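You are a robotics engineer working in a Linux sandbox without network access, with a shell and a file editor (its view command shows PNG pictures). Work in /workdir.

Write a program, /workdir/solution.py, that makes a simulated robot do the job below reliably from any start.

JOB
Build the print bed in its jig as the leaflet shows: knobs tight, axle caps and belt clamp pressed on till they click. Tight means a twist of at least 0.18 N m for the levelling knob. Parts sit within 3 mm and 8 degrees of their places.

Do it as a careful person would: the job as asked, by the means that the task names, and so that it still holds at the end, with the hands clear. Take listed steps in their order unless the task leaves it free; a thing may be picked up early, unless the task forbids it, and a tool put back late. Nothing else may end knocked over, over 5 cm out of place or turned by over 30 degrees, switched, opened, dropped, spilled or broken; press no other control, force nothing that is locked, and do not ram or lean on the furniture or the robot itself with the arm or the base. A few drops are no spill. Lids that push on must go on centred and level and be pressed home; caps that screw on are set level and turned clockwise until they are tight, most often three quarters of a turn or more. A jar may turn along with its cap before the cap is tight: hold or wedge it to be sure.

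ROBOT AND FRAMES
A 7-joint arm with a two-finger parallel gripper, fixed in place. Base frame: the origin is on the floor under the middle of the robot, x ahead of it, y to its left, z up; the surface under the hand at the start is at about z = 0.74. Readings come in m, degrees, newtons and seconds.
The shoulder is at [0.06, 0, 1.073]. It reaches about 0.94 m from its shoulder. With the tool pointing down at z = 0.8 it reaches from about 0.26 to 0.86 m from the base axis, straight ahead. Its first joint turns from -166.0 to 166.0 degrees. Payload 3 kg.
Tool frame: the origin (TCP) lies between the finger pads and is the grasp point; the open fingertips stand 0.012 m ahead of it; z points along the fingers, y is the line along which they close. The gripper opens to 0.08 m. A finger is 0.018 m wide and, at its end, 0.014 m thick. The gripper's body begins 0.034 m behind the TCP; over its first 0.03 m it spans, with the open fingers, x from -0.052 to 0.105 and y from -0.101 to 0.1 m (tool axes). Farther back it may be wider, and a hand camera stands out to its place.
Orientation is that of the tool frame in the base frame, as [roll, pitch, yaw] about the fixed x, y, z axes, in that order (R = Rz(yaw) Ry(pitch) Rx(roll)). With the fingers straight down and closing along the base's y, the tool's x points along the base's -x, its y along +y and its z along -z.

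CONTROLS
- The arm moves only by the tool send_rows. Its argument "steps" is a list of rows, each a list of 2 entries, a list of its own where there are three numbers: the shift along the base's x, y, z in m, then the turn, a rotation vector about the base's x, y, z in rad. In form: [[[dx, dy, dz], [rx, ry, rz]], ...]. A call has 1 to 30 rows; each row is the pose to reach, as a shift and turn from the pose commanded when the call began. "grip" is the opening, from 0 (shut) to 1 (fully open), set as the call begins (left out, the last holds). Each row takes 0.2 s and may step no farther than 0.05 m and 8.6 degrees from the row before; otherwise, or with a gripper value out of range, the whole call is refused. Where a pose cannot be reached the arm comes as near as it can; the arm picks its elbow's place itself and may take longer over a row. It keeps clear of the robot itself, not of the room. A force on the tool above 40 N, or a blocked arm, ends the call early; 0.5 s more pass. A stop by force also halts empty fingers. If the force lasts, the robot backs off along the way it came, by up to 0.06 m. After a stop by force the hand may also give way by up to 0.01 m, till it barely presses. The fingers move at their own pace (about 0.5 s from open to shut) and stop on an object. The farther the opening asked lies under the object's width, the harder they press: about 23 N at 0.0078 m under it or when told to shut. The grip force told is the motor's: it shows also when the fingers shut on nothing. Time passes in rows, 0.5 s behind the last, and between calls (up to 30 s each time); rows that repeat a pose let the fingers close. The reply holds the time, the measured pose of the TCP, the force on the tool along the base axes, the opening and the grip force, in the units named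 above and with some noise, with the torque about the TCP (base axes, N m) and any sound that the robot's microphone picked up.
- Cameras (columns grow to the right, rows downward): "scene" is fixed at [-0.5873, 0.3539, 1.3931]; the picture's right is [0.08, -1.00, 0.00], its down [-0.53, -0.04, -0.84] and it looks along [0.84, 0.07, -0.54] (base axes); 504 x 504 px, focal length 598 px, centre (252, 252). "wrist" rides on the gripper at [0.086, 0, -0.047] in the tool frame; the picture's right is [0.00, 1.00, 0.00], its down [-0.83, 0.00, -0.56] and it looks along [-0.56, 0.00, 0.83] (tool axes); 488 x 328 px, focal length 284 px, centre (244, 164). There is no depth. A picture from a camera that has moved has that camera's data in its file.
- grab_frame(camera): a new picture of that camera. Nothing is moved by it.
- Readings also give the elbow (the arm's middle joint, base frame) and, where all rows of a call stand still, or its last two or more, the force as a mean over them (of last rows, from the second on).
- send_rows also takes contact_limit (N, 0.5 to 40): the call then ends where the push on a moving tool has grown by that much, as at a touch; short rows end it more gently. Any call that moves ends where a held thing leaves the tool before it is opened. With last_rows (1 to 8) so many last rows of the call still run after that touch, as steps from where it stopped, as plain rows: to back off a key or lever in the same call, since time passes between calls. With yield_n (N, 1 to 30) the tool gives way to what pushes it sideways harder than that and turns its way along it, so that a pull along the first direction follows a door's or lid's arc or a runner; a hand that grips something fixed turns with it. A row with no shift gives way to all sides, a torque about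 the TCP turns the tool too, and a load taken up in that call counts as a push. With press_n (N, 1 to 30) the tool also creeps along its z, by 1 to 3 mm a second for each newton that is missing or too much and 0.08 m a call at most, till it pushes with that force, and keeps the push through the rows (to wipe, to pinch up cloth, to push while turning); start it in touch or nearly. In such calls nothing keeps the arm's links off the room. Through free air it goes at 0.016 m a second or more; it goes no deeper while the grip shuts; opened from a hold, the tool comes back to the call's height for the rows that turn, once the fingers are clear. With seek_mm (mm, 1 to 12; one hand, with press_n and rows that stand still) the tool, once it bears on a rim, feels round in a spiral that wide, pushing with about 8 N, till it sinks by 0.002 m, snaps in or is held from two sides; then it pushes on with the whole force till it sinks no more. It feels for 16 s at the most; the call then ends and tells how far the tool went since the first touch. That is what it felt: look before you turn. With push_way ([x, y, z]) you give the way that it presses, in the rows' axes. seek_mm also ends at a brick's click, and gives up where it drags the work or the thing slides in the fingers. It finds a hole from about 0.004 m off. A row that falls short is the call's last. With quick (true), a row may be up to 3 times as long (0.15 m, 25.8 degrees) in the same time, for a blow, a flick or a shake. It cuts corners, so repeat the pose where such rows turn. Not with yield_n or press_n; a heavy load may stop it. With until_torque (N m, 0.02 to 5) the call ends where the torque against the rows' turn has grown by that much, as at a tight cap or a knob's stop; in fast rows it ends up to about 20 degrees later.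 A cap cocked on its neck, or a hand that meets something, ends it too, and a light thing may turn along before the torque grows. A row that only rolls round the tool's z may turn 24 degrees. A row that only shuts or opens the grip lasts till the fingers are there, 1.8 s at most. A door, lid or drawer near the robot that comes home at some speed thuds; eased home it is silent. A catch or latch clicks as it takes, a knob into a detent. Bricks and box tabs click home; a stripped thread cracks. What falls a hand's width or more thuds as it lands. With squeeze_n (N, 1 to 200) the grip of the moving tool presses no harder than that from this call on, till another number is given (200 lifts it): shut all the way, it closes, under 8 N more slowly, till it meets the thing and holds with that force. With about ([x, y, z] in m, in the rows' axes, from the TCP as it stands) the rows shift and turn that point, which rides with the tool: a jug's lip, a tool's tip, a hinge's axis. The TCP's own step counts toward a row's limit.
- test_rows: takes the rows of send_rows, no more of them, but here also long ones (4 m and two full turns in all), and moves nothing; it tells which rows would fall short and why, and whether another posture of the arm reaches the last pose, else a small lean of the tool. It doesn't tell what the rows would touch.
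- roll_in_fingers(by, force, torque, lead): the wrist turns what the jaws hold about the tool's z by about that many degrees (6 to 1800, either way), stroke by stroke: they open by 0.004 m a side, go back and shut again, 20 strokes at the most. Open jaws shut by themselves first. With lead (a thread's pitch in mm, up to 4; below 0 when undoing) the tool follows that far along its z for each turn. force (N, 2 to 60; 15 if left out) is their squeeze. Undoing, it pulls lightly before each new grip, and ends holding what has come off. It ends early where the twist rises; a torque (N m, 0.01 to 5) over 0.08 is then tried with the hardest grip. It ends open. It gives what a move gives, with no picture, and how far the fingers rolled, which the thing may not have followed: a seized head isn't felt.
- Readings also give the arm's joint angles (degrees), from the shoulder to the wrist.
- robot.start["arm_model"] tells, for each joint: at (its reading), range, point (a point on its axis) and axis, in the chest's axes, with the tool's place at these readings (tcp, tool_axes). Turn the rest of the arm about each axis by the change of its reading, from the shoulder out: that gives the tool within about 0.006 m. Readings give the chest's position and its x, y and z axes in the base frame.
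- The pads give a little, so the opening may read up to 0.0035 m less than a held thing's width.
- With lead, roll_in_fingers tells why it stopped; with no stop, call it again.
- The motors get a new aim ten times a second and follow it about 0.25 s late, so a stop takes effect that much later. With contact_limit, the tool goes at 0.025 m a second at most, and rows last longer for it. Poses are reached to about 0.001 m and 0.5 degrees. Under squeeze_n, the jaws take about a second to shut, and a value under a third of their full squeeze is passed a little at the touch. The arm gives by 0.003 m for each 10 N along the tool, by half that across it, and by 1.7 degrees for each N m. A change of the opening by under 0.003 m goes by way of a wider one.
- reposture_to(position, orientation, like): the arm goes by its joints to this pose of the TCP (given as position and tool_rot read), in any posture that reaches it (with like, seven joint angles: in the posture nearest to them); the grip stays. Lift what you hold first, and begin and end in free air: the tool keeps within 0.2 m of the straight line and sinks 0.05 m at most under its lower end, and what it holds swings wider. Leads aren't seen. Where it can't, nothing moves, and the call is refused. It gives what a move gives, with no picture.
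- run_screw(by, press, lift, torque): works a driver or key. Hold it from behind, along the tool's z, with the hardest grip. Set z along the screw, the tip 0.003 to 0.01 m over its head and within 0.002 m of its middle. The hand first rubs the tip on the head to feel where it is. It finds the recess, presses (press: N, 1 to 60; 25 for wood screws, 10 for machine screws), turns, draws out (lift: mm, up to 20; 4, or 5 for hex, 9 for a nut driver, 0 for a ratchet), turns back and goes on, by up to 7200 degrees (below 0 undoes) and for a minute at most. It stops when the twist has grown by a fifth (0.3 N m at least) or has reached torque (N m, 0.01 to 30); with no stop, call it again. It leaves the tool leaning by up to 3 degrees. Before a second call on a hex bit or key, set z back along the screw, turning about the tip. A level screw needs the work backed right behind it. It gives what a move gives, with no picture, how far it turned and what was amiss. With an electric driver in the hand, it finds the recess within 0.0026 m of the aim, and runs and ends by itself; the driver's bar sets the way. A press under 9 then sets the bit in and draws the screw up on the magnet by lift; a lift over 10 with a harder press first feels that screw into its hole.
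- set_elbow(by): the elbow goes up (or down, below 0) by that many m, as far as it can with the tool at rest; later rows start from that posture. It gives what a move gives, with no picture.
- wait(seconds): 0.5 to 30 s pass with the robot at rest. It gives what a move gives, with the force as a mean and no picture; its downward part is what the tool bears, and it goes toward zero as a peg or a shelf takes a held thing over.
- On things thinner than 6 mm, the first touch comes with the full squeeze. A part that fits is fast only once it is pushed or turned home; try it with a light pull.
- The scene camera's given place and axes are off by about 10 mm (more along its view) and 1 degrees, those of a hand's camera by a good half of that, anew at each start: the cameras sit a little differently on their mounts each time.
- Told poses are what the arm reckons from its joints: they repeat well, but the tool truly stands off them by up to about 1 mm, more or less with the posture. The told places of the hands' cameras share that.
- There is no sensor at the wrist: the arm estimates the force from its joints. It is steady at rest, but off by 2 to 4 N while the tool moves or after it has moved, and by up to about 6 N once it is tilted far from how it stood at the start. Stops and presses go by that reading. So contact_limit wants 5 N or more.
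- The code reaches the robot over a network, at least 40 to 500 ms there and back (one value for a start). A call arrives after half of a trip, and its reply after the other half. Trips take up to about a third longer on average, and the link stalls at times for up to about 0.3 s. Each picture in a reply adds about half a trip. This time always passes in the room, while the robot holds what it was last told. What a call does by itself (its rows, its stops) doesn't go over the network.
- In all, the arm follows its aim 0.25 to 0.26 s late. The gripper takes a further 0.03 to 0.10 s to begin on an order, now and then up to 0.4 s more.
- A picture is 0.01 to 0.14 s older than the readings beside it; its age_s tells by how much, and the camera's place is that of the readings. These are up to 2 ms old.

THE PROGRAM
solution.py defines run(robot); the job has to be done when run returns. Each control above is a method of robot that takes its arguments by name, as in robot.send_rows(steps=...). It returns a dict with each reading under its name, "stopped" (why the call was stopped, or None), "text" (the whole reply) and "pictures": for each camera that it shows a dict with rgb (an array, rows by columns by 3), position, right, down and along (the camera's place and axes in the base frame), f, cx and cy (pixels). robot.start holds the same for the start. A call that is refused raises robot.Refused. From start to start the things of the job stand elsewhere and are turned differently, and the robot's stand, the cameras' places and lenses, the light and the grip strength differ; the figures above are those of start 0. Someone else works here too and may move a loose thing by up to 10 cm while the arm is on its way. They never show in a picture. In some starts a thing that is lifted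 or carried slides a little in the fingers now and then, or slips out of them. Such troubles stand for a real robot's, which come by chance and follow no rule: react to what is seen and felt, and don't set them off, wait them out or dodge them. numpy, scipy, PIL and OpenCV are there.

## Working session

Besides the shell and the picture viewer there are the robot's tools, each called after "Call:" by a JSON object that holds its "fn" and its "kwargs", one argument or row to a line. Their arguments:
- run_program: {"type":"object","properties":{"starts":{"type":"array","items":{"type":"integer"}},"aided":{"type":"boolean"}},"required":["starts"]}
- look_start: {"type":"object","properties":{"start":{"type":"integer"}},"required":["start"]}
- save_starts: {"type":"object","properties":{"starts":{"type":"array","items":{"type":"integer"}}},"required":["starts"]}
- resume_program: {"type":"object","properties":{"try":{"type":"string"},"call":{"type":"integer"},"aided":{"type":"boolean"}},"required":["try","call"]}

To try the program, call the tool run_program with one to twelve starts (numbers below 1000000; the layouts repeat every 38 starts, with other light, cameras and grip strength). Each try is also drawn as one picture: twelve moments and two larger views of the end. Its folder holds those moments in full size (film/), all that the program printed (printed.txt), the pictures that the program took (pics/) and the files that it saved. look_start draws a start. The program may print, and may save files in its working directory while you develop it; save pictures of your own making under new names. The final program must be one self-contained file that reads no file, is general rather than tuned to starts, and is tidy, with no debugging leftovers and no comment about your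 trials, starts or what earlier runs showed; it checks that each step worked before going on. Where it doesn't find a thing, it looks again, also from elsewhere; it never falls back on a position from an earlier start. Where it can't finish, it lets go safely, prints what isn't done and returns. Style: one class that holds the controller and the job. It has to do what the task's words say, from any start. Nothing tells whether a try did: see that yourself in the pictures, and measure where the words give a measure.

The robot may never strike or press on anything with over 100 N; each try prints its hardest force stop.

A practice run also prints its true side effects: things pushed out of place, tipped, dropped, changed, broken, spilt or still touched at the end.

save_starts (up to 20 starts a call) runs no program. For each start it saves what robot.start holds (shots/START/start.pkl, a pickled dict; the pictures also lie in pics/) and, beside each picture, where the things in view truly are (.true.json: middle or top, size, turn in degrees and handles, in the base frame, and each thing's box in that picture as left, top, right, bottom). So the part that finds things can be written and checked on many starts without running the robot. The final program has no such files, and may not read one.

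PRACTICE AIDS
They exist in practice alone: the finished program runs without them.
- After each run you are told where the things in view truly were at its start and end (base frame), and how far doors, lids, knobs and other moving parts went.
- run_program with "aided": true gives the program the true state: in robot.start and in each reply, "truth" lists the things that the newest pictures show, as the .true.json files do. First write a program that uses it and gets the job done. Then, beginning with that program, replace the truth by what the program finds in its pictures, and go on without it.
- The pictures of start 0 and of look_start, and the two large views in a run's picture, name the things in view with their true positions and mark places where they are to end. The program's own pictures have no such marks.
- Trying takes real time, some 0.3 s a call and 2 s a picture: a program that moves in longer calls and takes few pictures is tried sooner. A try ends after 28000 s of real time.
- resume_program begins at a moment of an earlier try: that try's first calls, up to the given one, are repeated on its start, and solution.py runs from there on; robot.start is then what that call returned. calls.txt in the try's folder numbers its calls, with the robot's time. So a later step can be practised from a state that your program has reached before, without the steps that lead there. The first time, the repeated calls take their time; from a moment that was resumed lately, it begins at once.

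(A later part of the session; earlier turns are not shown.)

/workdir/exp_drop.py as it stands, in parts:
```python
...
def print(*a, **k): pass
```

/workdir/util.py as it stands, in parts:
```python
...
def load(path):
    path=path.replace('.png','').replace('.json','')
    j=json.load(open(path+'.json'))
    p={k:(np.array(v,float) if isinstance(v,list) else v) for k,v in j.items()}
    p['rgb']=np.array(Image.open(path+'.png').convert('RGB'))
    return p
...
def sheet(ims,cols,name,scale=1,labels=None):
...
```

Call:
{"fn": "run_program", "kwargs": {
  "starts": [194,196,197,199,200,202,203,204,205,206,209,213]
}}

```text
start 194: the program ran to its end; ended at 1176 s after 578 calls; force stops 0; side effects: none; picture: runs/030_start194/film.png
truly, at the start (base frame, m): cable guide middle [0.164, 0.462, 0.748], turned 3.0 degrees; long spacer middle [-0.052, 0.594, 0.749], turned 30.0 degrees; long spacer middle [0.217, 0.506, 0.749], turned -40.0 degrees; long spacer middle [0.197, 0.283, 0.749], turned -60.0 degrees; short spacer middle [0.125, 0.559, 0.747], turned 9.0 degrees; bed carriage middle [0.231, 0.707, 0.755], turned 69.0 degrees; rail roller middle [0.535, 0.109, 0.745], turned 175.0 degrees; rail roller middle [0.378, 0.082, 0.745], turned 140.0 degrees; rail roller middle [0.352, 0.19, 0.745], turned -70.0 degrees; rail roller middle [0.569, 0.157, 0.745], turned 96.0 degrees; levelling knob middle [0.473, 0.21, 0.745], turned 11.0 degrees; axle cap middle [0.16, 0.381, 0.747], turned -141.0 degrees; levelling knob middle [0.507, 0.323, 0.745], turned -120.0 degrees; axle cap middle [0.55, 0.438, 0.747], turned 179.0 degrees; levelling knob middle [0.64, 0.035, 0.745], turned 133.0 degrees; axle cap middle [0.198, 0.352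, 0.747], turned 68.0 degrees
truly, at the end (base frame, m): cable guide middle [0.361, 0.515, 0.758], turned -45.0 degrees; bed carriage middle [0.352, 0.409, 0.783], turned -46.0 degrees; rail roller middle [0.309, 0.418, 0.783], turned -45.0 degrees; rail roller middle [0.394, 0.4, 0.783], turned -101.0 degrees; rail roller middle [0.344, 0.451, 0.783], turned 34.0 degrees; rail roller middle [0.36, 0.366, 0.783], turned -145.0 degrees; levelling knob middle [0.351, 0.31, 0.777], turned -22.0 degrees; axle cap middle [0.36, 0.366, 0.796], turned -81.0 degrees; levelling knob middle [0.353, 0.508, 0.777], turned 143.0 degrees; axle cap middle [0.31, 0.418, 0.796], turned -92.0 degrees; levelling knob middle [0.253, 0.409, 0.777], turned 119.0 degrees; axle cap middle [0.394, 0.4, 0.796], turned 113.0 degrees; levelling knob middle [0.451, 0.408, 0.777], turned -165.0 degrees; axle cap middle [0.344, 0.451, 0.796], turned 60.0 degrees; belt clamp middle [0.352, 0.409, 0.785], turned -48.0 degrees; heated bed middle [0.352, 0.409, 0.767], turned -45.0 degrees
The print bed is built.

start 196: the program ran to its end; ended at 1117 s after 617 calls; force stops 0; side effects: none; picture: runs/030_start196/film.png
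truly, at the start (base frame, m): cable guide middle [0.009, 0.708, 0.748], turned -177.0 degrees; long spacer middle [0.276, 0.343, 0.749], turned -80.0 degrees; long spacer middle [0.151, 0.586, 0.749], turned 141.0 degrees; long spacer middle [0.076, 0.81, 0.749], turned 134.0 degrees; short spacer middle [0.124, 0.499, 0.747], turned -93.0 degrees; bed carriage middle [0.227, 0.738, 0.755], turned -173.0 degrees; rail roller middle [0.362, 0.36, 0.745], turned -171.0 degrees; rail roller middle [0.653, 0.452, 0.745], turned -82.0 degrees; rail roller middle [0.525, 0.429, 0.745], turned -175.0 degrees; rail roller middle [0.437, 0.219, 0.745], turned 42.0 degrees; levelling knob middle [0.455, 0.347, 0.745], turned -155.0 degrees; axle cap middle [0.549, 0.205, 0.747], turned -156.0 degrees; levelling knob middle [0.543, 0.521, 0.745], turned -61.0 degrees; axle cap middle [0.549, 0.132, 0.747], turned -134.0 degrees; levelling knob middle [0.465, 0.661, 0.745], turned -141.0 degrees; axle cap middle [0.716, 0.24, 0.747], turned -12.0 degrees
truly, at the end (base frame, m): cable guide middle [0.36, 0.656, 0.758], turned -46.0 degrees; long spacer middle [0.451, 0.549, 0.759], turned 110.0 degrees; long spacer middle [0.253, 0.551, 0.759], turned 89.0 degrees; bed carriage middle [0.352, 0.55, 0.783], turned 134.0 degrees; rail roller middle [0.343, 0.592, 0.783], turned -81.0 degrees; rail roller middle [0.36, 0.507, 0.783], turned 22.0 degrees; rail roller middle [0.394, 0.541, 0.783], turned -85.0 degrees; rail roller middle [0.309, 0.559, 0.783], turned 147.0 degrees; levelling knob middle [0.451, 0.549, 0.777], turned 168.0 degrees; axle cap middle [0.394, 0.541, 0.796], turned -52.0 degrees; levelling knob middle [0.351, 0.451, 0.777], turned -122.0 degrees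; axle cap middle [0.36, 0.507, 0.796], turned -15.0 degrees; levelling knob middle [0.353, 0.649, 0.777], turned 124.0 degrees; axle cap middle [0.309, 0.559, 0.796], turned 107.0 degrees; levelling knob middle [0.253, 0.551, 0.777], turned -131.0 degrees; axle cap middle [0.344, 0.592, 0.796], turned -144.0 degrees
The print bed is built.

start 197: the program ran to its end; ended at 1153 s after 627 calls; force stops 0; side effects: none; picture: runs/030_start197/film.png
truly, at the start (base frame, m): cable guide middle [0.444, 0.5, 0.748], turned 172.0 degrees; long spacer middle [0.332, 0.493, 0.749], turned 25.0 degrees; long spacer middle [0.396, 0.262, 0.749], turned -180.0 degrees; long spacer middle [0.391, 0.165, 0.749], turned -26.0 degrees; short spacer middle [0.486, 0.382, 0.747], turned -179.0 degrees; bed carriage middle [0.598, 0.377, 0.755], turned 86.0 degrees; rail roller middle [0.451, -0.353, 0.745], turned 18.0 degrees; rail roller middle [0.386, -0.154, 0.745], turned 30.0 degrees; rail roller middle [0.34, 0.081, 0.745], turned -154.0 degrees; rail roller middle [0.675, -0.344, 0.745], turned 90.0 degrees; levelling knob middle [0.702, -0.163, 0.745], turned -160.0 degrees; axle cap middle [0.468, -0.007, 0.747], turned -57.0 degrees; levelling knob middle [0.694, 0.159, 0.745], turned 44.0 degrees; axle cap middle [0.397, 0.123, 0.747], turned 50.0 degrees; levelling knob middle [0.685, -0.061, 0.745], turned -51.0 degrees; axle cap middle [0.404, -0.104, 0.747], turned -78.0 degrees
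truly, at the end (base frame, m): cable guide middle [0.619, 0.209, 0.758], turned -90.0 degrees; bed carriage middle [0.537, 0.14, 0.783], turned 89.0 degrees; rail roller middle [0.513, 0.104, 0.783], turned 153.0 degrees; rail roller middle [0.561, 0.104, 0.783], turned 134.0 degrees; rail roller middle [0.562, 0.175, 0.783], turned -80.0 degrees; rail roller middle [0.514, 0.176, 0.783], turned -150.0 degrees; levelling knob middle [0.468, 0.21, 0.777], turned 169.0 degrees; axle cap middle [0.561, 0.104, 0.796], turned 18.0 degrees; levelling knob middle [0.608, 0.209, 0.777], turned -51.0 degrees; axle cap middle [0.562, 0.176, 0.796], turned 124.0 degrees; levelling knob middle [0.607, 0.069, 0.777], turned -90.0 degrees; axle cap middle [0.513, 0.104, 0.796], turned 27.0 degrees; levelling knob middle [0.467, 0.07, 0.777], turned 133.0 degrees; axle cap middle [0.514, 0.176, 0.796], turned 63.0 degrees; belt clamp middle [0.537, 0.14, 0.785], turned -91.0 degrees; heated bed middle [0.538, 0.14, 0.767], turned -90.0 degrees
Trying again: the guide looks shifted in the fingers.
The print bed is built.

start 199: the program ran to its end; ended at 1169 s after 590 calls; force stops 0; side effects: none; picture: runs/030_start199/film.png
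truly, at the start (base frame, m): cable guide middle [0.132, 0.661, 0.748], turned 15.0 degrees; long spacer middle [0.159, 0.582, 0.749], turned -48.0 degrees; long spacer middle [0.318, 0.655, 0.749], turned 37.0 degrees; long spacer middle [0.216, 0.545, 0.749], turned -40.0 degrees; short spacer middle [0.318, 0.768, 0.747], turned 73.0 degrees; bed carriage middle [0.203, 0.817, 0.755], turned -135.0 degrees; rail roller middle [0.434, 0.381, 0.745], turned -53.0 degrees; rail roller middle [0.503, 0.336, 0.745], turned 149.0 degrees; rail roller middle [0.308, 0.36, 0.745], turned -80.0 degrees; rail roller middle [0.557, 0.303, 0.745], turned -147.0 degrees; levelling knob middle [0.565, 0.433, 0.745], turned 141.0 degrees; axle cap middle [0.439, 0.316, 0.747], turned -177.0 degrees; levelling knob middle [0.636, 0.224, 0.745], turned 132.0 degrees; axle cap middle [0.496, 0.442, 0.747], turned 12.0 degrees; levelling knob middle [0.614, 0.502, 0.745], turned -101.0 degrees; axle cap middle [0.565, 0.208, 0.747], turned -133.0 degrees
truly, at the end (base frame, m): cable guide middle [0.432, 0.656, 0.758], turned -46.0 degrees; long spacer middle [0.324, 0.552, 0.759], turned -79.0 degrees; long spacer middle [0.522, 0.549, 0.759], turned 7.0 degrees; bed carriage middle [0.423, 0.55, 0.783], turned 134.0 degrees; rail roller middle [0.415, 0.592, 0.783], turned 6.0 degrees; rail roller middle [0.431, 0.507, 0.783], turned -107.0 degrees; rail roller middle [0.465, 0.54, 0.783], turned -6.0 degrees; rail roller middle [0.38, 0.559, 0.783], turned -43.0 degrees; levelling knob middle [0.424, 0.649, 0.777], turned 64.0 degrees; axle cap middle [0.431, 0.507, 0.796], turned -88.0 degrees; levelling knob middle [0.522, 0.549, 0.777], turned 106.0 degrees; axle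 cap middle [0.415, 0.592, 0.796], turned 26.0 degrees; levelling knob middle [0.422, 0.451, 0.777], turned -141.0 degrees; axle cap middle [0.38, 0.559, 0.796], turned -14.0 degrees; levelling knob middle [0.324, 0.551, 0.777], turned -135.0 degrees; axle cap middle [0.465, 0.541, 0.796], turned -116.0 degrees
The print bed is built.

start 200: the program ran to its end; ended at 1190 s after 582 calls; force stops 0; side effects: none; picture: runs/030_start200/film.png
truly, at the start (base frame, m): cable guide middle [0.359, 0.43, 0.748], turned -61.0 degrees; long spacer middle [0.516, 0.279, 0.749], turned -164.0 degrees; long spacer middle [0.344, 0.286, 0.749], turned 21.0 degrees; long spacer middle [0.389, 0.489, 0.749], turned 37.0 degrees; short spacer middle [0.415, 0.541, 0.747], turned 3.0 degrees; bed carriage middle [0.612, 0.407, 0.755], turned -98.0 degrees; rail roller middle [0.67, 0.258, 0.745], turned -168.0 degrees; rail roller middle [0.367, 0.131, 0.745], turned -72.0 degrees; rail roller middle [0.403, 0.013, 0.745], turned -105.0 degrees; rail roller middle [0.709, -0.161, 0.745], turned 34.0 degrees; levelling knob middle [0.404, -0.073, 0.745], turned -96.0 degrees; axle cap middle [0.341, -0.236, 0.747], turned 165.0 degrees; levelling knob middle [0.578, -0.174, 0.745], turned -86.0 degrees; axle cap middle [0.463, -0.055, 0.747], turned -84.0 degrees; levelling knob middle [0.597, -0.04, 0.745], turned 12.0 degrees; axle cap middle [0.695, -0.078, 0.747], turned 109.0 degrees
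truly, at the end (base frame, m): cable guide middle [0.619, 0.21, 0.758], turned -90.0 degrees; long spacer middle [0.468, 0.071, 0.759], turned -24.0 degrees; long spacer middle [0.468, 0.21, 0.759], turned -23.0 degrees; short spacer middle [0.609, 0.209, 0.761], turned -57.0 degrees; bed carriage middle [0.538, 0.14, 0.783], turned -90.0 degrees; rail roller middle [0.562, 0.104, 0.783], turned -94.0 degrees; rail roller middle [0.562, 0.176, 0.783], turned -13.0 degrees; rail roller middle [0.514, 0.104, 0.783], turned -15.0 degrees; rail roller middle [0.514, 0.176, 0.783], turned 123.0 degrees; levelling knob middle [0.468, 0.07, 0.777], turned -133.0 degrees; axle cap middle [0.514, 0.176, 0.796], turned -60.0 degrees; levelling knob middle [0.608, 0.07, 0.777], turned -71.0 degrees; axle cap middle [0.562, 0.176, 0.796], turned 20.0 degrees; levelling knob middle [0.608, 0.21, 0.777], turned -77.0 degrees; axle cap middle [0.562, 0.104, 0.796], turned -162.0 degrees; levelling knob middle [0.468, 0.21, 0.777], turned -28.0 degrees
The print bed is built.

start 202: the program ran to its end; ended at 1093 s after 583 calls; force stops 0; side effects: none; picture: runs/030_start202/film.png
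truly, at the start (base frame, m): cable guide middle [0.055, 0.679, 0.748], turned 42.0 degrees; long spacer middle [0.12, 0.596, 0.749], turned -2.0 degrees; long spacer middle [0.053, 0.547, 0.749], turned -96.0 degrees; long spacer middle [0.002, 0.464, 0.749], turned 114.0 degrees; short spacer middle [0.502, 0.504, 0.747], turned -84.0 degrees; bed carriage middle [0.216, 0.474, 0.755], turned 140.0 degrees; rail roller middle [0.512, 0.092, 0.745], turned -25.0 degrees; rail roller middle [0.541, 0.016, 0.745], turned -70.0 degrees; rail roller middle [0.588, 0.053, 0.745], turned 92.0 degrees; rail roller middle [0.812, 0.226, 0.745], turned 117.0 degrees; levelling knob middle [0.834, 0.037, 0.745], turned 154.0 degrees; axle cap middle [0.794, 0.283, 0.747], turned 51.0 degrees; levelling knob middle [0.758, 0.388, 0.745], turned 13.0 degrees; axle cap middle [0.51, 0.154, 0.747], turned -8.0 degrees; levelling knob middle [0.598, 0.146, 0.745], turned 124.0 degrees; axle cap middle [0.473, 0.056, 0.747], turned -55.0 degrees
truly, at the end (base frame, m): cable guide middle [0.432, 0.444, 0.758], turned -46.0 degrees; bed carriage middle [0.423, 0.338, 0.783], turned 134.0 degrees; rail roller middle [0.415, 0.38, 0.783], turned 95.0 degrees; rail roller middle [0.431, 0.295, 0.783], turned 63.0 degrees; rail roller middle [0.465, 0.328, 0.783], turned -134.0 degrees; rail roller middle [0.38, 0.347, 0.783], turned -125.0 degrees; levelling knob middle [0.324, 0.339, 0.777], turned 163.0 degrees; axle cap middle [0.38, 0.347, 0.796], turned 170.0 degrees; levelling knob middle [0.522, 0.337, 0.777], turned 25.0 degrees; axle cap middle [0.415, 0.38, 0.796], turned 111.0 degrees; levelling knob middle [0.422, 0.239, 0.777], turned 86.0 degrees; axle cap middle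 [0.431, 0.295, 0.796], turned 63.0 degrees; levelling knob middle [0.424, 0.437, 0.777], turned -29.0 degrees; axle cap middle [0.465, 0.329, 0.796], turned -48.0 degrees; belt clamp middle [0.423, 0.338, 0.785], turned -46.0 degrees; heated bed middle [0.423, 0.338, 0.767], turned -46.0 degrees
The print bed is built.

start 203: the program ran to its end; ended at 1257 s after 583 calls; force stops 0; side effects: none; picture: runs/030_start203/film.png
truly, at the start (base frame, m): cable guide middle [0.651, 0.331, 0.748], turned -96.0 degrees; long spacer middle [0.503, 0.078, 0.749], turned -28.0 degrees; long spacer middle [0.492, 0.131, 0.749], turned 88.0 degrees; long spacer middle [0.6, 0.285, 0.749], turned -164.0 degrees; short spacer middle [0.48, 0.525, 0.747], turned 77.0 degrees; bed carriage middle [0.621, 0.471, 0.755], turned 85.0 degrees; rail roller middle [0.564, -0.15, 0.745], turned 43.0 degrees; rail roller middle [0.448, -0.116, 0.745], turned 131.0 degrees; rail roller middle [0.458, 0.06, 0.745], turned -134.0 degrees; rail roller middle [0.757, -0.286, 0.745], turned 89.0 degrees; levelling knob middle [0.645, -0.05, 0.745], turned -29.0 degrees; axle cap middle [0.738, -0.08, 0.747], turned -179.0 degrees; levelling knob middle [0.566, -0.271, 0.745], turned 124.0 degrees; axle cap middle [0.901, -0.118, 0.747], turned 30.0 degrees; levelling knob middle [0.832, -0.072, 0.745], turned -153.0 degrees; axle cap middle [0.463, 0.184, 0.747], turned -87.0 degrees
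truly, at the end (base frame, m): cable guide middle [0.719, 0.209, 0.758], turned -91.0 degrees; long spacer middle [0.707, 0.069, 0.759], turned 74.0 degrees; long spacer middle [0.569, 0.211, 0.759], turned 166.0 degrees; bed carriage middle [0.638, 0.14, 0.783], turned 89.0 degrees; rail roller middle [0.661, 0.104, 0.783], turned 147.0 degrees; rail roller middle [0.613, 0.105, 0.783], turned -125.0 degrees; rail roller middle [0.662, 0.176, 0.783], turned -60.0 degrees; rail roller middle [0.614, 0.177, 0.783], turned -167.0 degrees; levelling knob middle [0.567, 0.071, 0.777], turned -69.0 degrees; axle cap middle [0.613, 0.105, 0.796], turned -90.0 degrees; levelling knob middle [0.569, 0.211, 0.777], turned 121.0 degrees; axle cap middle [0.614, 0.177, 0.796], turned 134.0 degrees; levelling knob middle [0.707, 0.069, 0.777], turned 156.0 degrees; axle cap middle [0.662, 0.176, 0.796], turned -28.0 degrees; levelling knob middle [0.709, 0.209, 0.777], turned -68.0 degrees; axle cap middle [0.661, 0.104, 0.796], turned -115.0 degrees
The print bed is built.

start 204: the program ran to its end; ended at 1185 s after 569 calls; force stops 0; side effects: none; picture: runs/030_start204/film.png
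truly, at the start (base frame, m): cable guide middle [0.149, 0.572, 0.748], turned 83.0 degrees; long spacer middle [0.108, 0.626, 0.749], turned 52.0 degrees; long spacer middle [0.22, 0.447, 0.749], turned 110.0 degrees; long spacer middle [0.137, 0.661, 0.749], turned -114.0 degrees; short spacer middle [0.266, 0.536, 0.747], turned -130.0 degrees; bed carriage middle [0.283, 0.776, 0.755], turned -56.0 degrees; rail roller middle [0.501, 0.139, 0.745], turned 46.0 degrees; rail roller middle [0.605, 0.257, 0.745], turned -29.0 degrees; rail roller middle [0.314, 0.317, 0.745], turned 155.0 degrees; rail roller middle [0.575, 0.113, 0.745], turned -77.0 degrees; levelling knob middle [0.643, 0.317, 0.745], turned -113.0 degrees; axle cap middle [0.55, 0.241, 0.747], turned -110.0 degrees; levelling knob middle [0.452, 0.218, 0.745], turned -7.0 degrees; axle cap middle [0.382, 0.179, 0.747], turned 90.0 degrees; levelling knob middle [0.612, 0.454, 0.745], turned -133.0 degrees; axle cap middle [0.48, 0.079, 0.747], turned 79.0 degrees
truly, at the end (base frame, m): cable guide middle [0.431, 0.515, 0.758], turned -45.0 degrees; bed carriage middle [0.423, 0.409, 0.783], turned -46.0 degrees; rail roller middle [0.431, 0.367, 0.783], turned 165.0 degrees; rail roller middle [0.465, 0.4, 0.783], turned 75.0 degrees; rail roller middle [0.414, 0.452, 0.783], turned -115.0 degrees; rail roller middle [0.38, 0.418, 0.783], turned 42.0 degrees; levelling knob middle [0.522, 0.408, 0.777], turned -132.0 degrees; axle cap middle [0.415, 0.451, 0.796], turned -6.0 degrees; levelling knob middle [0.423, 0.508, 0.777], turned -92.0 degrees; axle cap middle [0.465, 0.4, 0.796], turned -167.0 degrees; levelling knob middle [0.422, 0.31, 0.777], turned -177.0 degrees; axle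 cap middle [0.38, 0.418, 0.796], turned -162.0 degrees; levelling knob middle [0.324, 0.409, 0.777], turned -5.0 degrees; axle cap middle [0.431, 0.366, 0.796], turned 55.0 degrees; belt clamp middle [0.423, 0.409, 0.785], turned 135.0 degrees; heated bed middle [0.423, 0.409, 0.767], turned -45.0 degrees
The print bed is built.

start 205: the program ran to its end; ended at 1296 s after 603 calls; force stops 0; side effects: none; picture: runs/030_start205/film.png
truly, at the start (base frame, m): cable guide middle [0.426, 0.445, 0.748], turned 37.0 degrees; long spacer middle [0.654, 0.307, 0.749], turned -107.0 degrees; long spacer middle [0.582, 0.286, 0.749], turned -70.0 degrees; long spacer middle [0.473, 0.361, 0.749], turned 38.0 degrees; short spacer middle [0.507, 0.584, 0.747], turned 172.0 degrees; bed carriage middle [0.608, 0.436, 0.755], turned 100.0 degrees; rail roller middle [0.422, 0.246, 0.745], turned 26.0 degrees; rail roller middle [0.395, -0.032, 0.745], turned -19.0 degrees; rail roller middle [0.816, -0.207, 0.745], turned 54.0 degrees; rail roller middle [0.552, -0.353, 0.745], turned -7.0 degrees; levelling knob middle [0.678, -0.059, 0.745], turned -180.0 degrees; axle cap middle [0.434, 0.168, 0.747], turned -90.0 degrees; levelling knob middle [0.537, -0.21, 0.745], turned 13.0 degrees; axle cap middle [0.534, -0.026, 0.747], turned 145.0 degrees; levelling knob middle [0.606, -0.068, 0.745], turned 111.0 degrees; axle cap middle [0.424, -0.154, 0.747], turned 80.0 degrees
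truly, at the end (base frame, m): cable guide middle [0.669, 0.209, 0.758], turned -91.0 degrees; long spacer middle [0.657, 0.069, 0.759], turned -100.0 degrees; bed carriage middle [0.588, 0.14, 0.783], turned 89.0 degrees; rail roller middle [0.612, 0.176, 0.783], turned 85.0 degrees; rail roller middle [0.611, 0.104, 0.783], turned 70.0 degrees; rail roller middle [0.563, 0.105, 0.783], turned 82.0 degrees; rail roller middle [0.564, 0.177, 0.783], turned 112.0 degrees; levelling knob middle [0.517, 0.071, 0.777], turned 141.0 degrees; axle cap middle [0.612, 0.176, 0.796], turned -31.0 degrees; levelling knob middle [0.657, 0.069, 0.777], turned 8.0 degrees; axle cap middle [0.611, 0.104, 0.796], turned -126.0 degrees; levelling knob middle [0.659, 0.209, 0.777], turned 16.0 degrees; axle cap middle [0.563, 0.104, 0.796], turned -162.0 degrees; levelling knob middle [0.519, 0.211, 0.777], turned -59.0 degrees; axle cap middle [0.564, 0.176, 0.796], turned 168.0 degrees; belt clamp middle [0.588, 0.14, 0.785], turned 89.0 degrees
Trying again: the fingers missed the short spacer.
The print bed is built.

start 206: the program ran to its end; ended at 1087 s after 570 calls; force stops 0; side effects: none; picture: runs/030_start206/film.png
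truly, at the start (base frame, m): cable guide middle [0.185, 0.492, 0.748], turned 171.0 degrees; long spacer middle [0.475, 0.379, 0.749], turned 32.0 degrees; long spacer middle [0.268, 0.361, 0.749], turned -109.0 degrees; long spacer middle [0.245, 0.407, 0.749], turned 132.0 degrees; short spacer middle [0.086, 0.55, 0.747], turned -6.0 degrees; bed carriage middle [0.263, 0.749, 0.755], turned 49.0 degrees; rail roller middle [0.485, 0.623, 0.745], turned -165.0 degrees; rail roller middle [0.434, 0.335, 0.745], turned -77.0 degrees; rail roller middle [0.529, 0.167, 0.745], turned -121.0 degrees; rail roller middle [0.361, 0.342, 0.745], turned -131.0 degrees; levelling knob middle [0.527, 0.433, 0.745], turned 86.0 degrees; axle cap middle [0.623, 0.436, 0.747], turned -24.0 degrees; levelling knob middle [0.303, 0.313, 0.745], turned -162.0 degrees; axle cap middle [0.545, 0.219, 0.747], turned 16.0 degrees; levelling knob middle [0.757, 0.211, 0.745], turned -93.0 degrees; axle cap middle [0.657, 0.2, 0.747], turned 3.0 degrees
truly, at the end (base frame, m): cable guide middle [0.396, 0.621, 0.758], turned -46.0 degrees; long spacer middle [0.486, 0.514, 0.759], turned 31.0 degrees; long spacer middle [0.288, 0.516, 0.759], turned -140.0 degrees; long spacer middle [0.386, 0.416, 0.759], turned 116.0 degrees; bed carriage middle [0.387, 0.515, 0.783], turned -46.0 degrees; rail roller middle [0.379, 0.558, 0.783], turned -91.0 degrees; rail roller middle [0.395, 0.473, 0.783], turned 12.0 degrees; rail roller middle [0.345, 0.524, 0.783], turned -2.0 degrees; rail roller middle [0.429, 0.506, 0.783], turned -42.0 degrees; levelling knob middle [0.388, 0.614, 0.777], turned -6.0 degrees; axle cap middle [0.379, 0.558, 0.796], turned 65.0 degrees; levelling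 knob middle [0.386, 0.416, 0.777], turned 129.0 degrees; axle cap middle [0.429, 0.506, 0.796], turned 121.0 degrees; levelling knob middle [0.288, 0.516, 0.777], turned -104.0 degrees; axle cap middle [0.395, 0.473, 0.796], turned 122.0 degrees; levelling knob middle [0.486, 0.514, 0.777], turned 136.0 degrees
The print bed is built.

start 209: the program ran to its end; ended at 1081 s after 596 calls; force stops 0; side effects: none; picture: runs/030_start209/film.png
truly, at the start (base frame, m): cable guide middle [0.007, 0.815, 0.748], turned 23.0 degrees; long spacer middle [0.268, 0.357, 0.749], turned 70.0 degrees; long spacer middle [0.077, 0.698, 0.749], turned 83.0 degrees; long spacer middle [0.122, 0.693, 0.749], turned 45.0 degrees; short spacer middle [0.127, 0.588, 0.747], turned -147.0 degrees; bed carriage middle [0.209, 0.817, 0.755], turned -24.0 degrees; rail roller middle [0.492, 0.622, 0.745], turned -72.0 degrees; rail roller middle [0.588, 0.499, 0.745], turned -41.0 degrees; rail roller middle [0.547, 0.573, 0.745], turned 14.0 degrees; rail roller middle [0.547, 0.303, 0.745], turned -58.0 degrees; levelling knob middle [0.728, 0.257, 0.745], turned 157.0 degrees; axle cap middle [0.22, 0.454, 0.747], turned -25.0 degrees; levelling knob middle [0.403, 0.369, 0.745], turned 31.0 degrees; axle cap middle [0.632, 0.265, 0.747], turned -121.0 degrees; levelling knob middle [0.569, 0.37, 0.745], turned -79.0 degrees; axle cap middle [0.489, 0.461, 0.747], turned 167.0 degrees
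truly, at the end (base frame, m): cable guide middle [0.361, 0.657, 0.758], turned -46.0 degrees; long spacer middle [0.451, 0.549, 0.759], turned 54.0 degrees; long spacer middle [0.253, 0.551, 0.759], turned 37.0 degrees; bed carriage middle [0.352, 0.55, 0.783], turned -46.0 degrees; rail roller middle [0.344, 0.593, 0.783], turned 2.0 degrees; rail roller middle [0.36, 0.507, 0.783], turned 48.0 degrees; rail roller middle [0.394, 0.541, 0.783], turned 104.0 degrees; rail roller middle [0.31, 0.559, 0.783], turned 61.0 degrees; levelling knob middle [0.253, 0.551, 0.777], turned 123.0 degrees; axle cap middle [0.344, 0.593, 0.796], turned 34.0 degrees; levelling knob middle [0.353, 0.649, 0.777], turned -55.0 degrees; axle cap middle [0.31, 0.559, 0.796], turned -32.0 degrees; levelling knob middle [0.351, 0.451, 0.777], turned -113.0 degrees; axle cap middle [0.394, 0.541, 0.796], turned -104.0 degrees; levelling knob middle [0.451, 0.549, 0.777], turned -76.0 degrees; axle cap middle [0.36, 0.507, 0.796], turned 56.0 degrees
Trying again: the fingers missed the knob.
The print bed is built.

start 213: the program ran to its end; ended at 1294 s after 646 calls; force stops 0; side effects: none; picture: runs/030_start213/film.png
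truly, at the start (base frame, m): cable guide middle [0.706, -0.128, 0.748], turned 137.0 degrees; long spacer middle [0.597, -0.045, 0.749], turned 60.0 degrees; long spacer middle [0.329, -0.16, 0.749], turned 19.0 degrees; long spacer middle [0.654, 0.103, 0.749], turned -148.0 degrees; short spacer middle [0.559, -0.062, 0.747], turned 165.0 degrees; bed carriage middle [0.794, -0.039, 0.755], turned -50.0 degrees; rail roller middle [0.313, -0.226, 0.745], turned -57.0 degrees; rail roller middle [0.435, -0.446, 0.745], turned -13.0 degrees; rail roller middle [0.237, -0.257, 0.745], turned 140.0 degrees; levelling knob middle [0.351, -0.41, 0.745], turned -130.0 degrees; axle cap middle [0.48, -0.007, 0.747], turned 92.0 degrees; levelling knob middle [0.301, -0.333, 0.745], turned -163.0 degrees; axle cap middle [0.604, -0.095, 0.747], turned 106.0 degrees; axle cap middle [0.435, -0.683, 0.747], turned 179.0 degrees; levelling knob middle [0.19, -0.481, 0.745], turned 24.0 degrees; axle cap middle [0.095, -0.574, 0.747], turned 172.0 degrees
truly, at the end (base frame, m): cable guide middle [0.585, -0.29, 0.758], turned -136.0 degrees; long spacer middle [0.38, -0.28, 0.759], turned 15.0 degrees; long spacer middle [0.48, -0.182, 0.759], turned 143.0 degrees; bed carriage middle [0.479, -0.281, 0.783], turned -136.0 degrees; rail roller middle [0.47, -0.324, 0.783], turned 33.0 degrees; rail roller middle [0.522, -0.273, 0.783], turned 77.0 degrees; rail roller middle [0.437, -0.289, 0.783], turned -116.0 degrees; rail roller middle [0.489, -0.239, 0.783], turned 88.0 degrees; levelling knob middle [0.578, -0.282, 0.777], turned 149.0 degrees; axle cap middle [0.47, -0.324, 0.796], turned 136.0 degrees; levelling knob middle [0.38, -0.28, 0.777], turned 160.0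 degrees; axle cap middle [0.522, -0.274, 0.796], turned 165.0 degrees; levelling knob middle [0.478, -0.38, 0.777], turned -83.0 degrees; axle cap middle [0.437, -0.289, 0.796], turned -78.0 degrees; levelling knob middle [0.48, -0.182, 0.777], turned 10.0 degrees; axle cap middle [0.488, -0.239, 0.796], turned 31.0 degrees
Trying again: the long spacer slipped out of the fingers.
Trying again: the cap slipped out of the fingers.
The print bed is built.
```

```bash
cd /workdir && python3 - <<'EOF'
from util import *
import glob,re
ims=[];lab=[]
for s in [194, 196, 197, 199, 200, 202, 203, 204, 205, 206, 209, 213]:
    im=np.array(Image.open(f'/workdir/runs/030_start{s}/film/'+sorted(__import__('os').listdir(f'/workdir/runs/030_start{s}/film'))[-1]).convert('RGB'))
    fs=glob.glob(f'/workdir/runs/030_start{s}/pics/*_wrist.png')
    f=max(fs,key=lambda f:int(f.split('/')[-1].split('_')[0]))
    w=cv2.resize(load(f)['rgb'],(390,262)); t=cv2.resize(im,(int(im.shape[1]*262/im.shape[0]),262))
    ims.append(np.hstack([w,t])); lab.append(s)
sheet(ims,3,'a',0.85,lab)
T=[]
for f in glob.glob('/workdir/runs/02[68]_*/log.txt'):
    txt=open(f).read()
    for m in re.finditer(r'twists \S+ \[([^\]]*)\] True',txt):
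        x=np.array(m[1].split(),float); T.append(x[-3:].mean())
print(len(T),np.min(T),np.median(T),np.max(T))
EOF
cmp final.py solution.py && grep -n "open(\|DEV\|log(\|truth\|pickle" solution.py; grep -n "#" solution.py | grep -v "^.*# ----" | cut -c1-150
```

```text
40 0.34 0.38999999999999996 0.45999999999999996
120:    hue = np.log(soft[..., [0, 2]] / soft[..., [1]])
531:    image = np.log(view.grey + 15)
74:# Shapes are unions of convex solids that stand on z = 0. A hue is (log R/G, log B/G) less that of
75:# the bench. The jig's y axis points to the edge of the bed where the cable leaves.
106:# How a part may lie after a fall, in degrees about its y axis.
572:# A heading is the way that the hand's camera faces; a pitch leans the hand toward that way.
642:# Places are in mm from the middle of the bed, and heights in mm above the bench.
651:# For each kind: the width to grip, the height of the fingertips on it, and the heights of its underside
652:# where it starts onto its stud, axle or slot and where it is seated.
```

View /workdir/v/a.png

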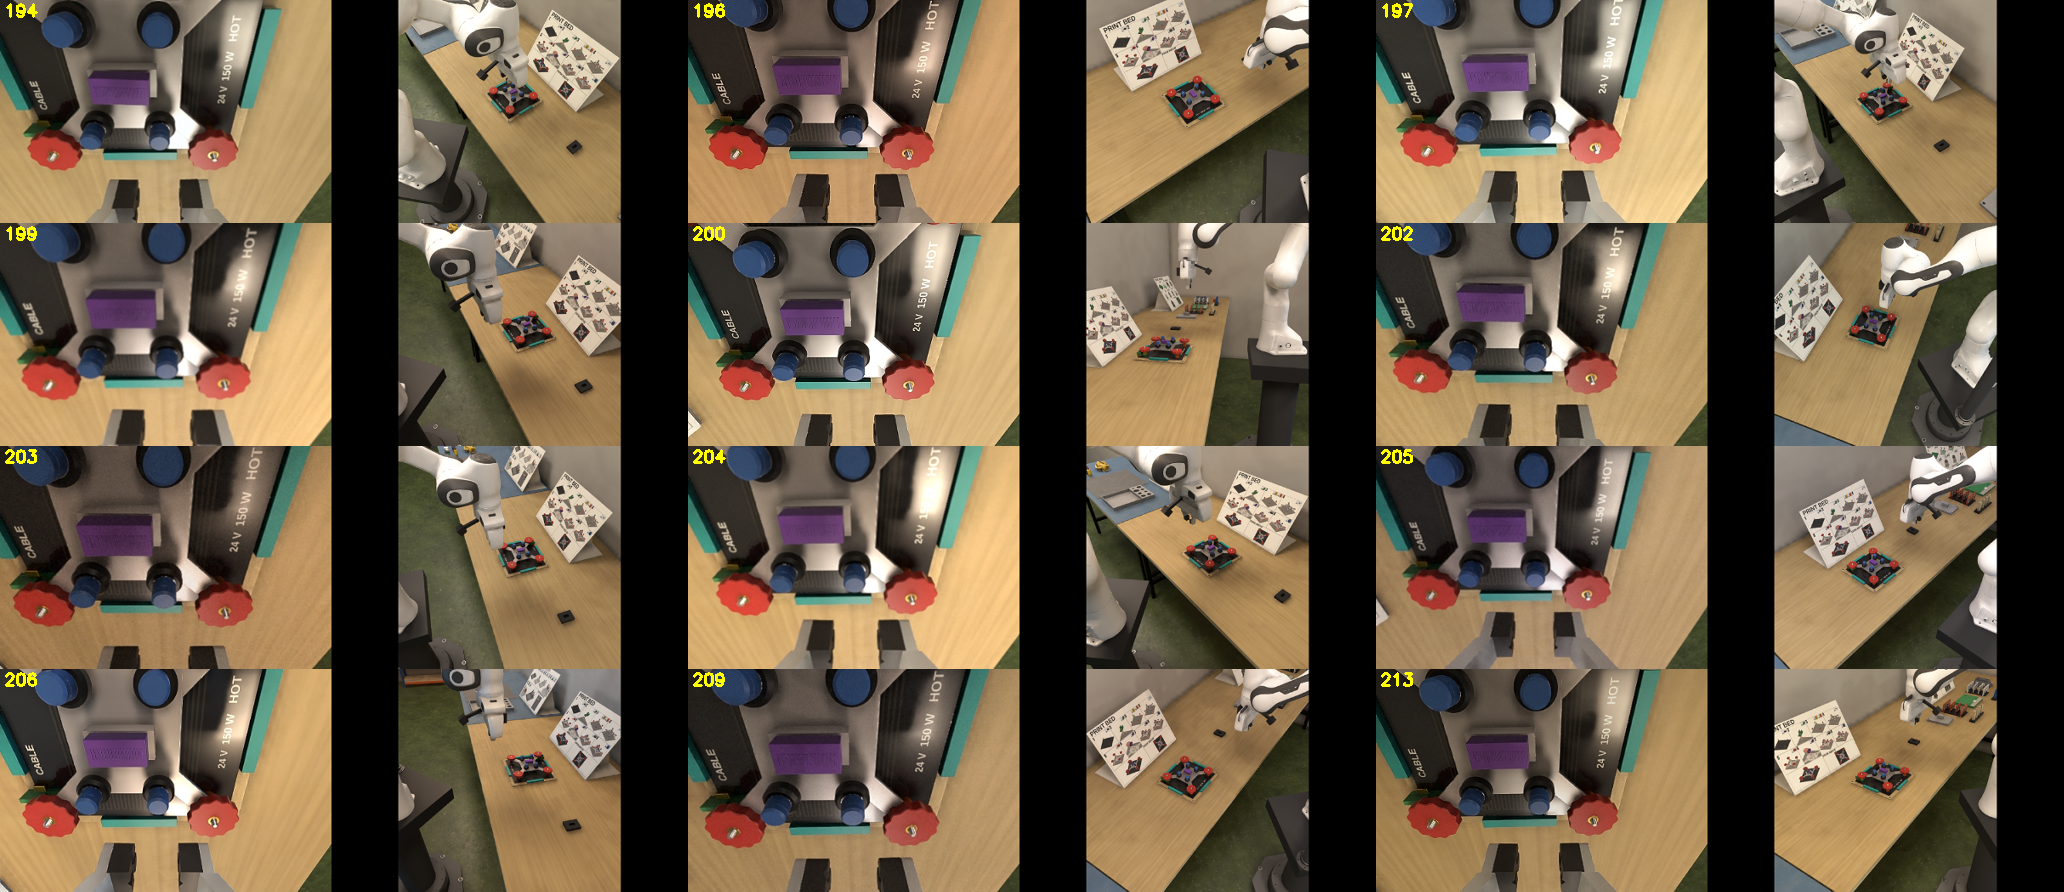

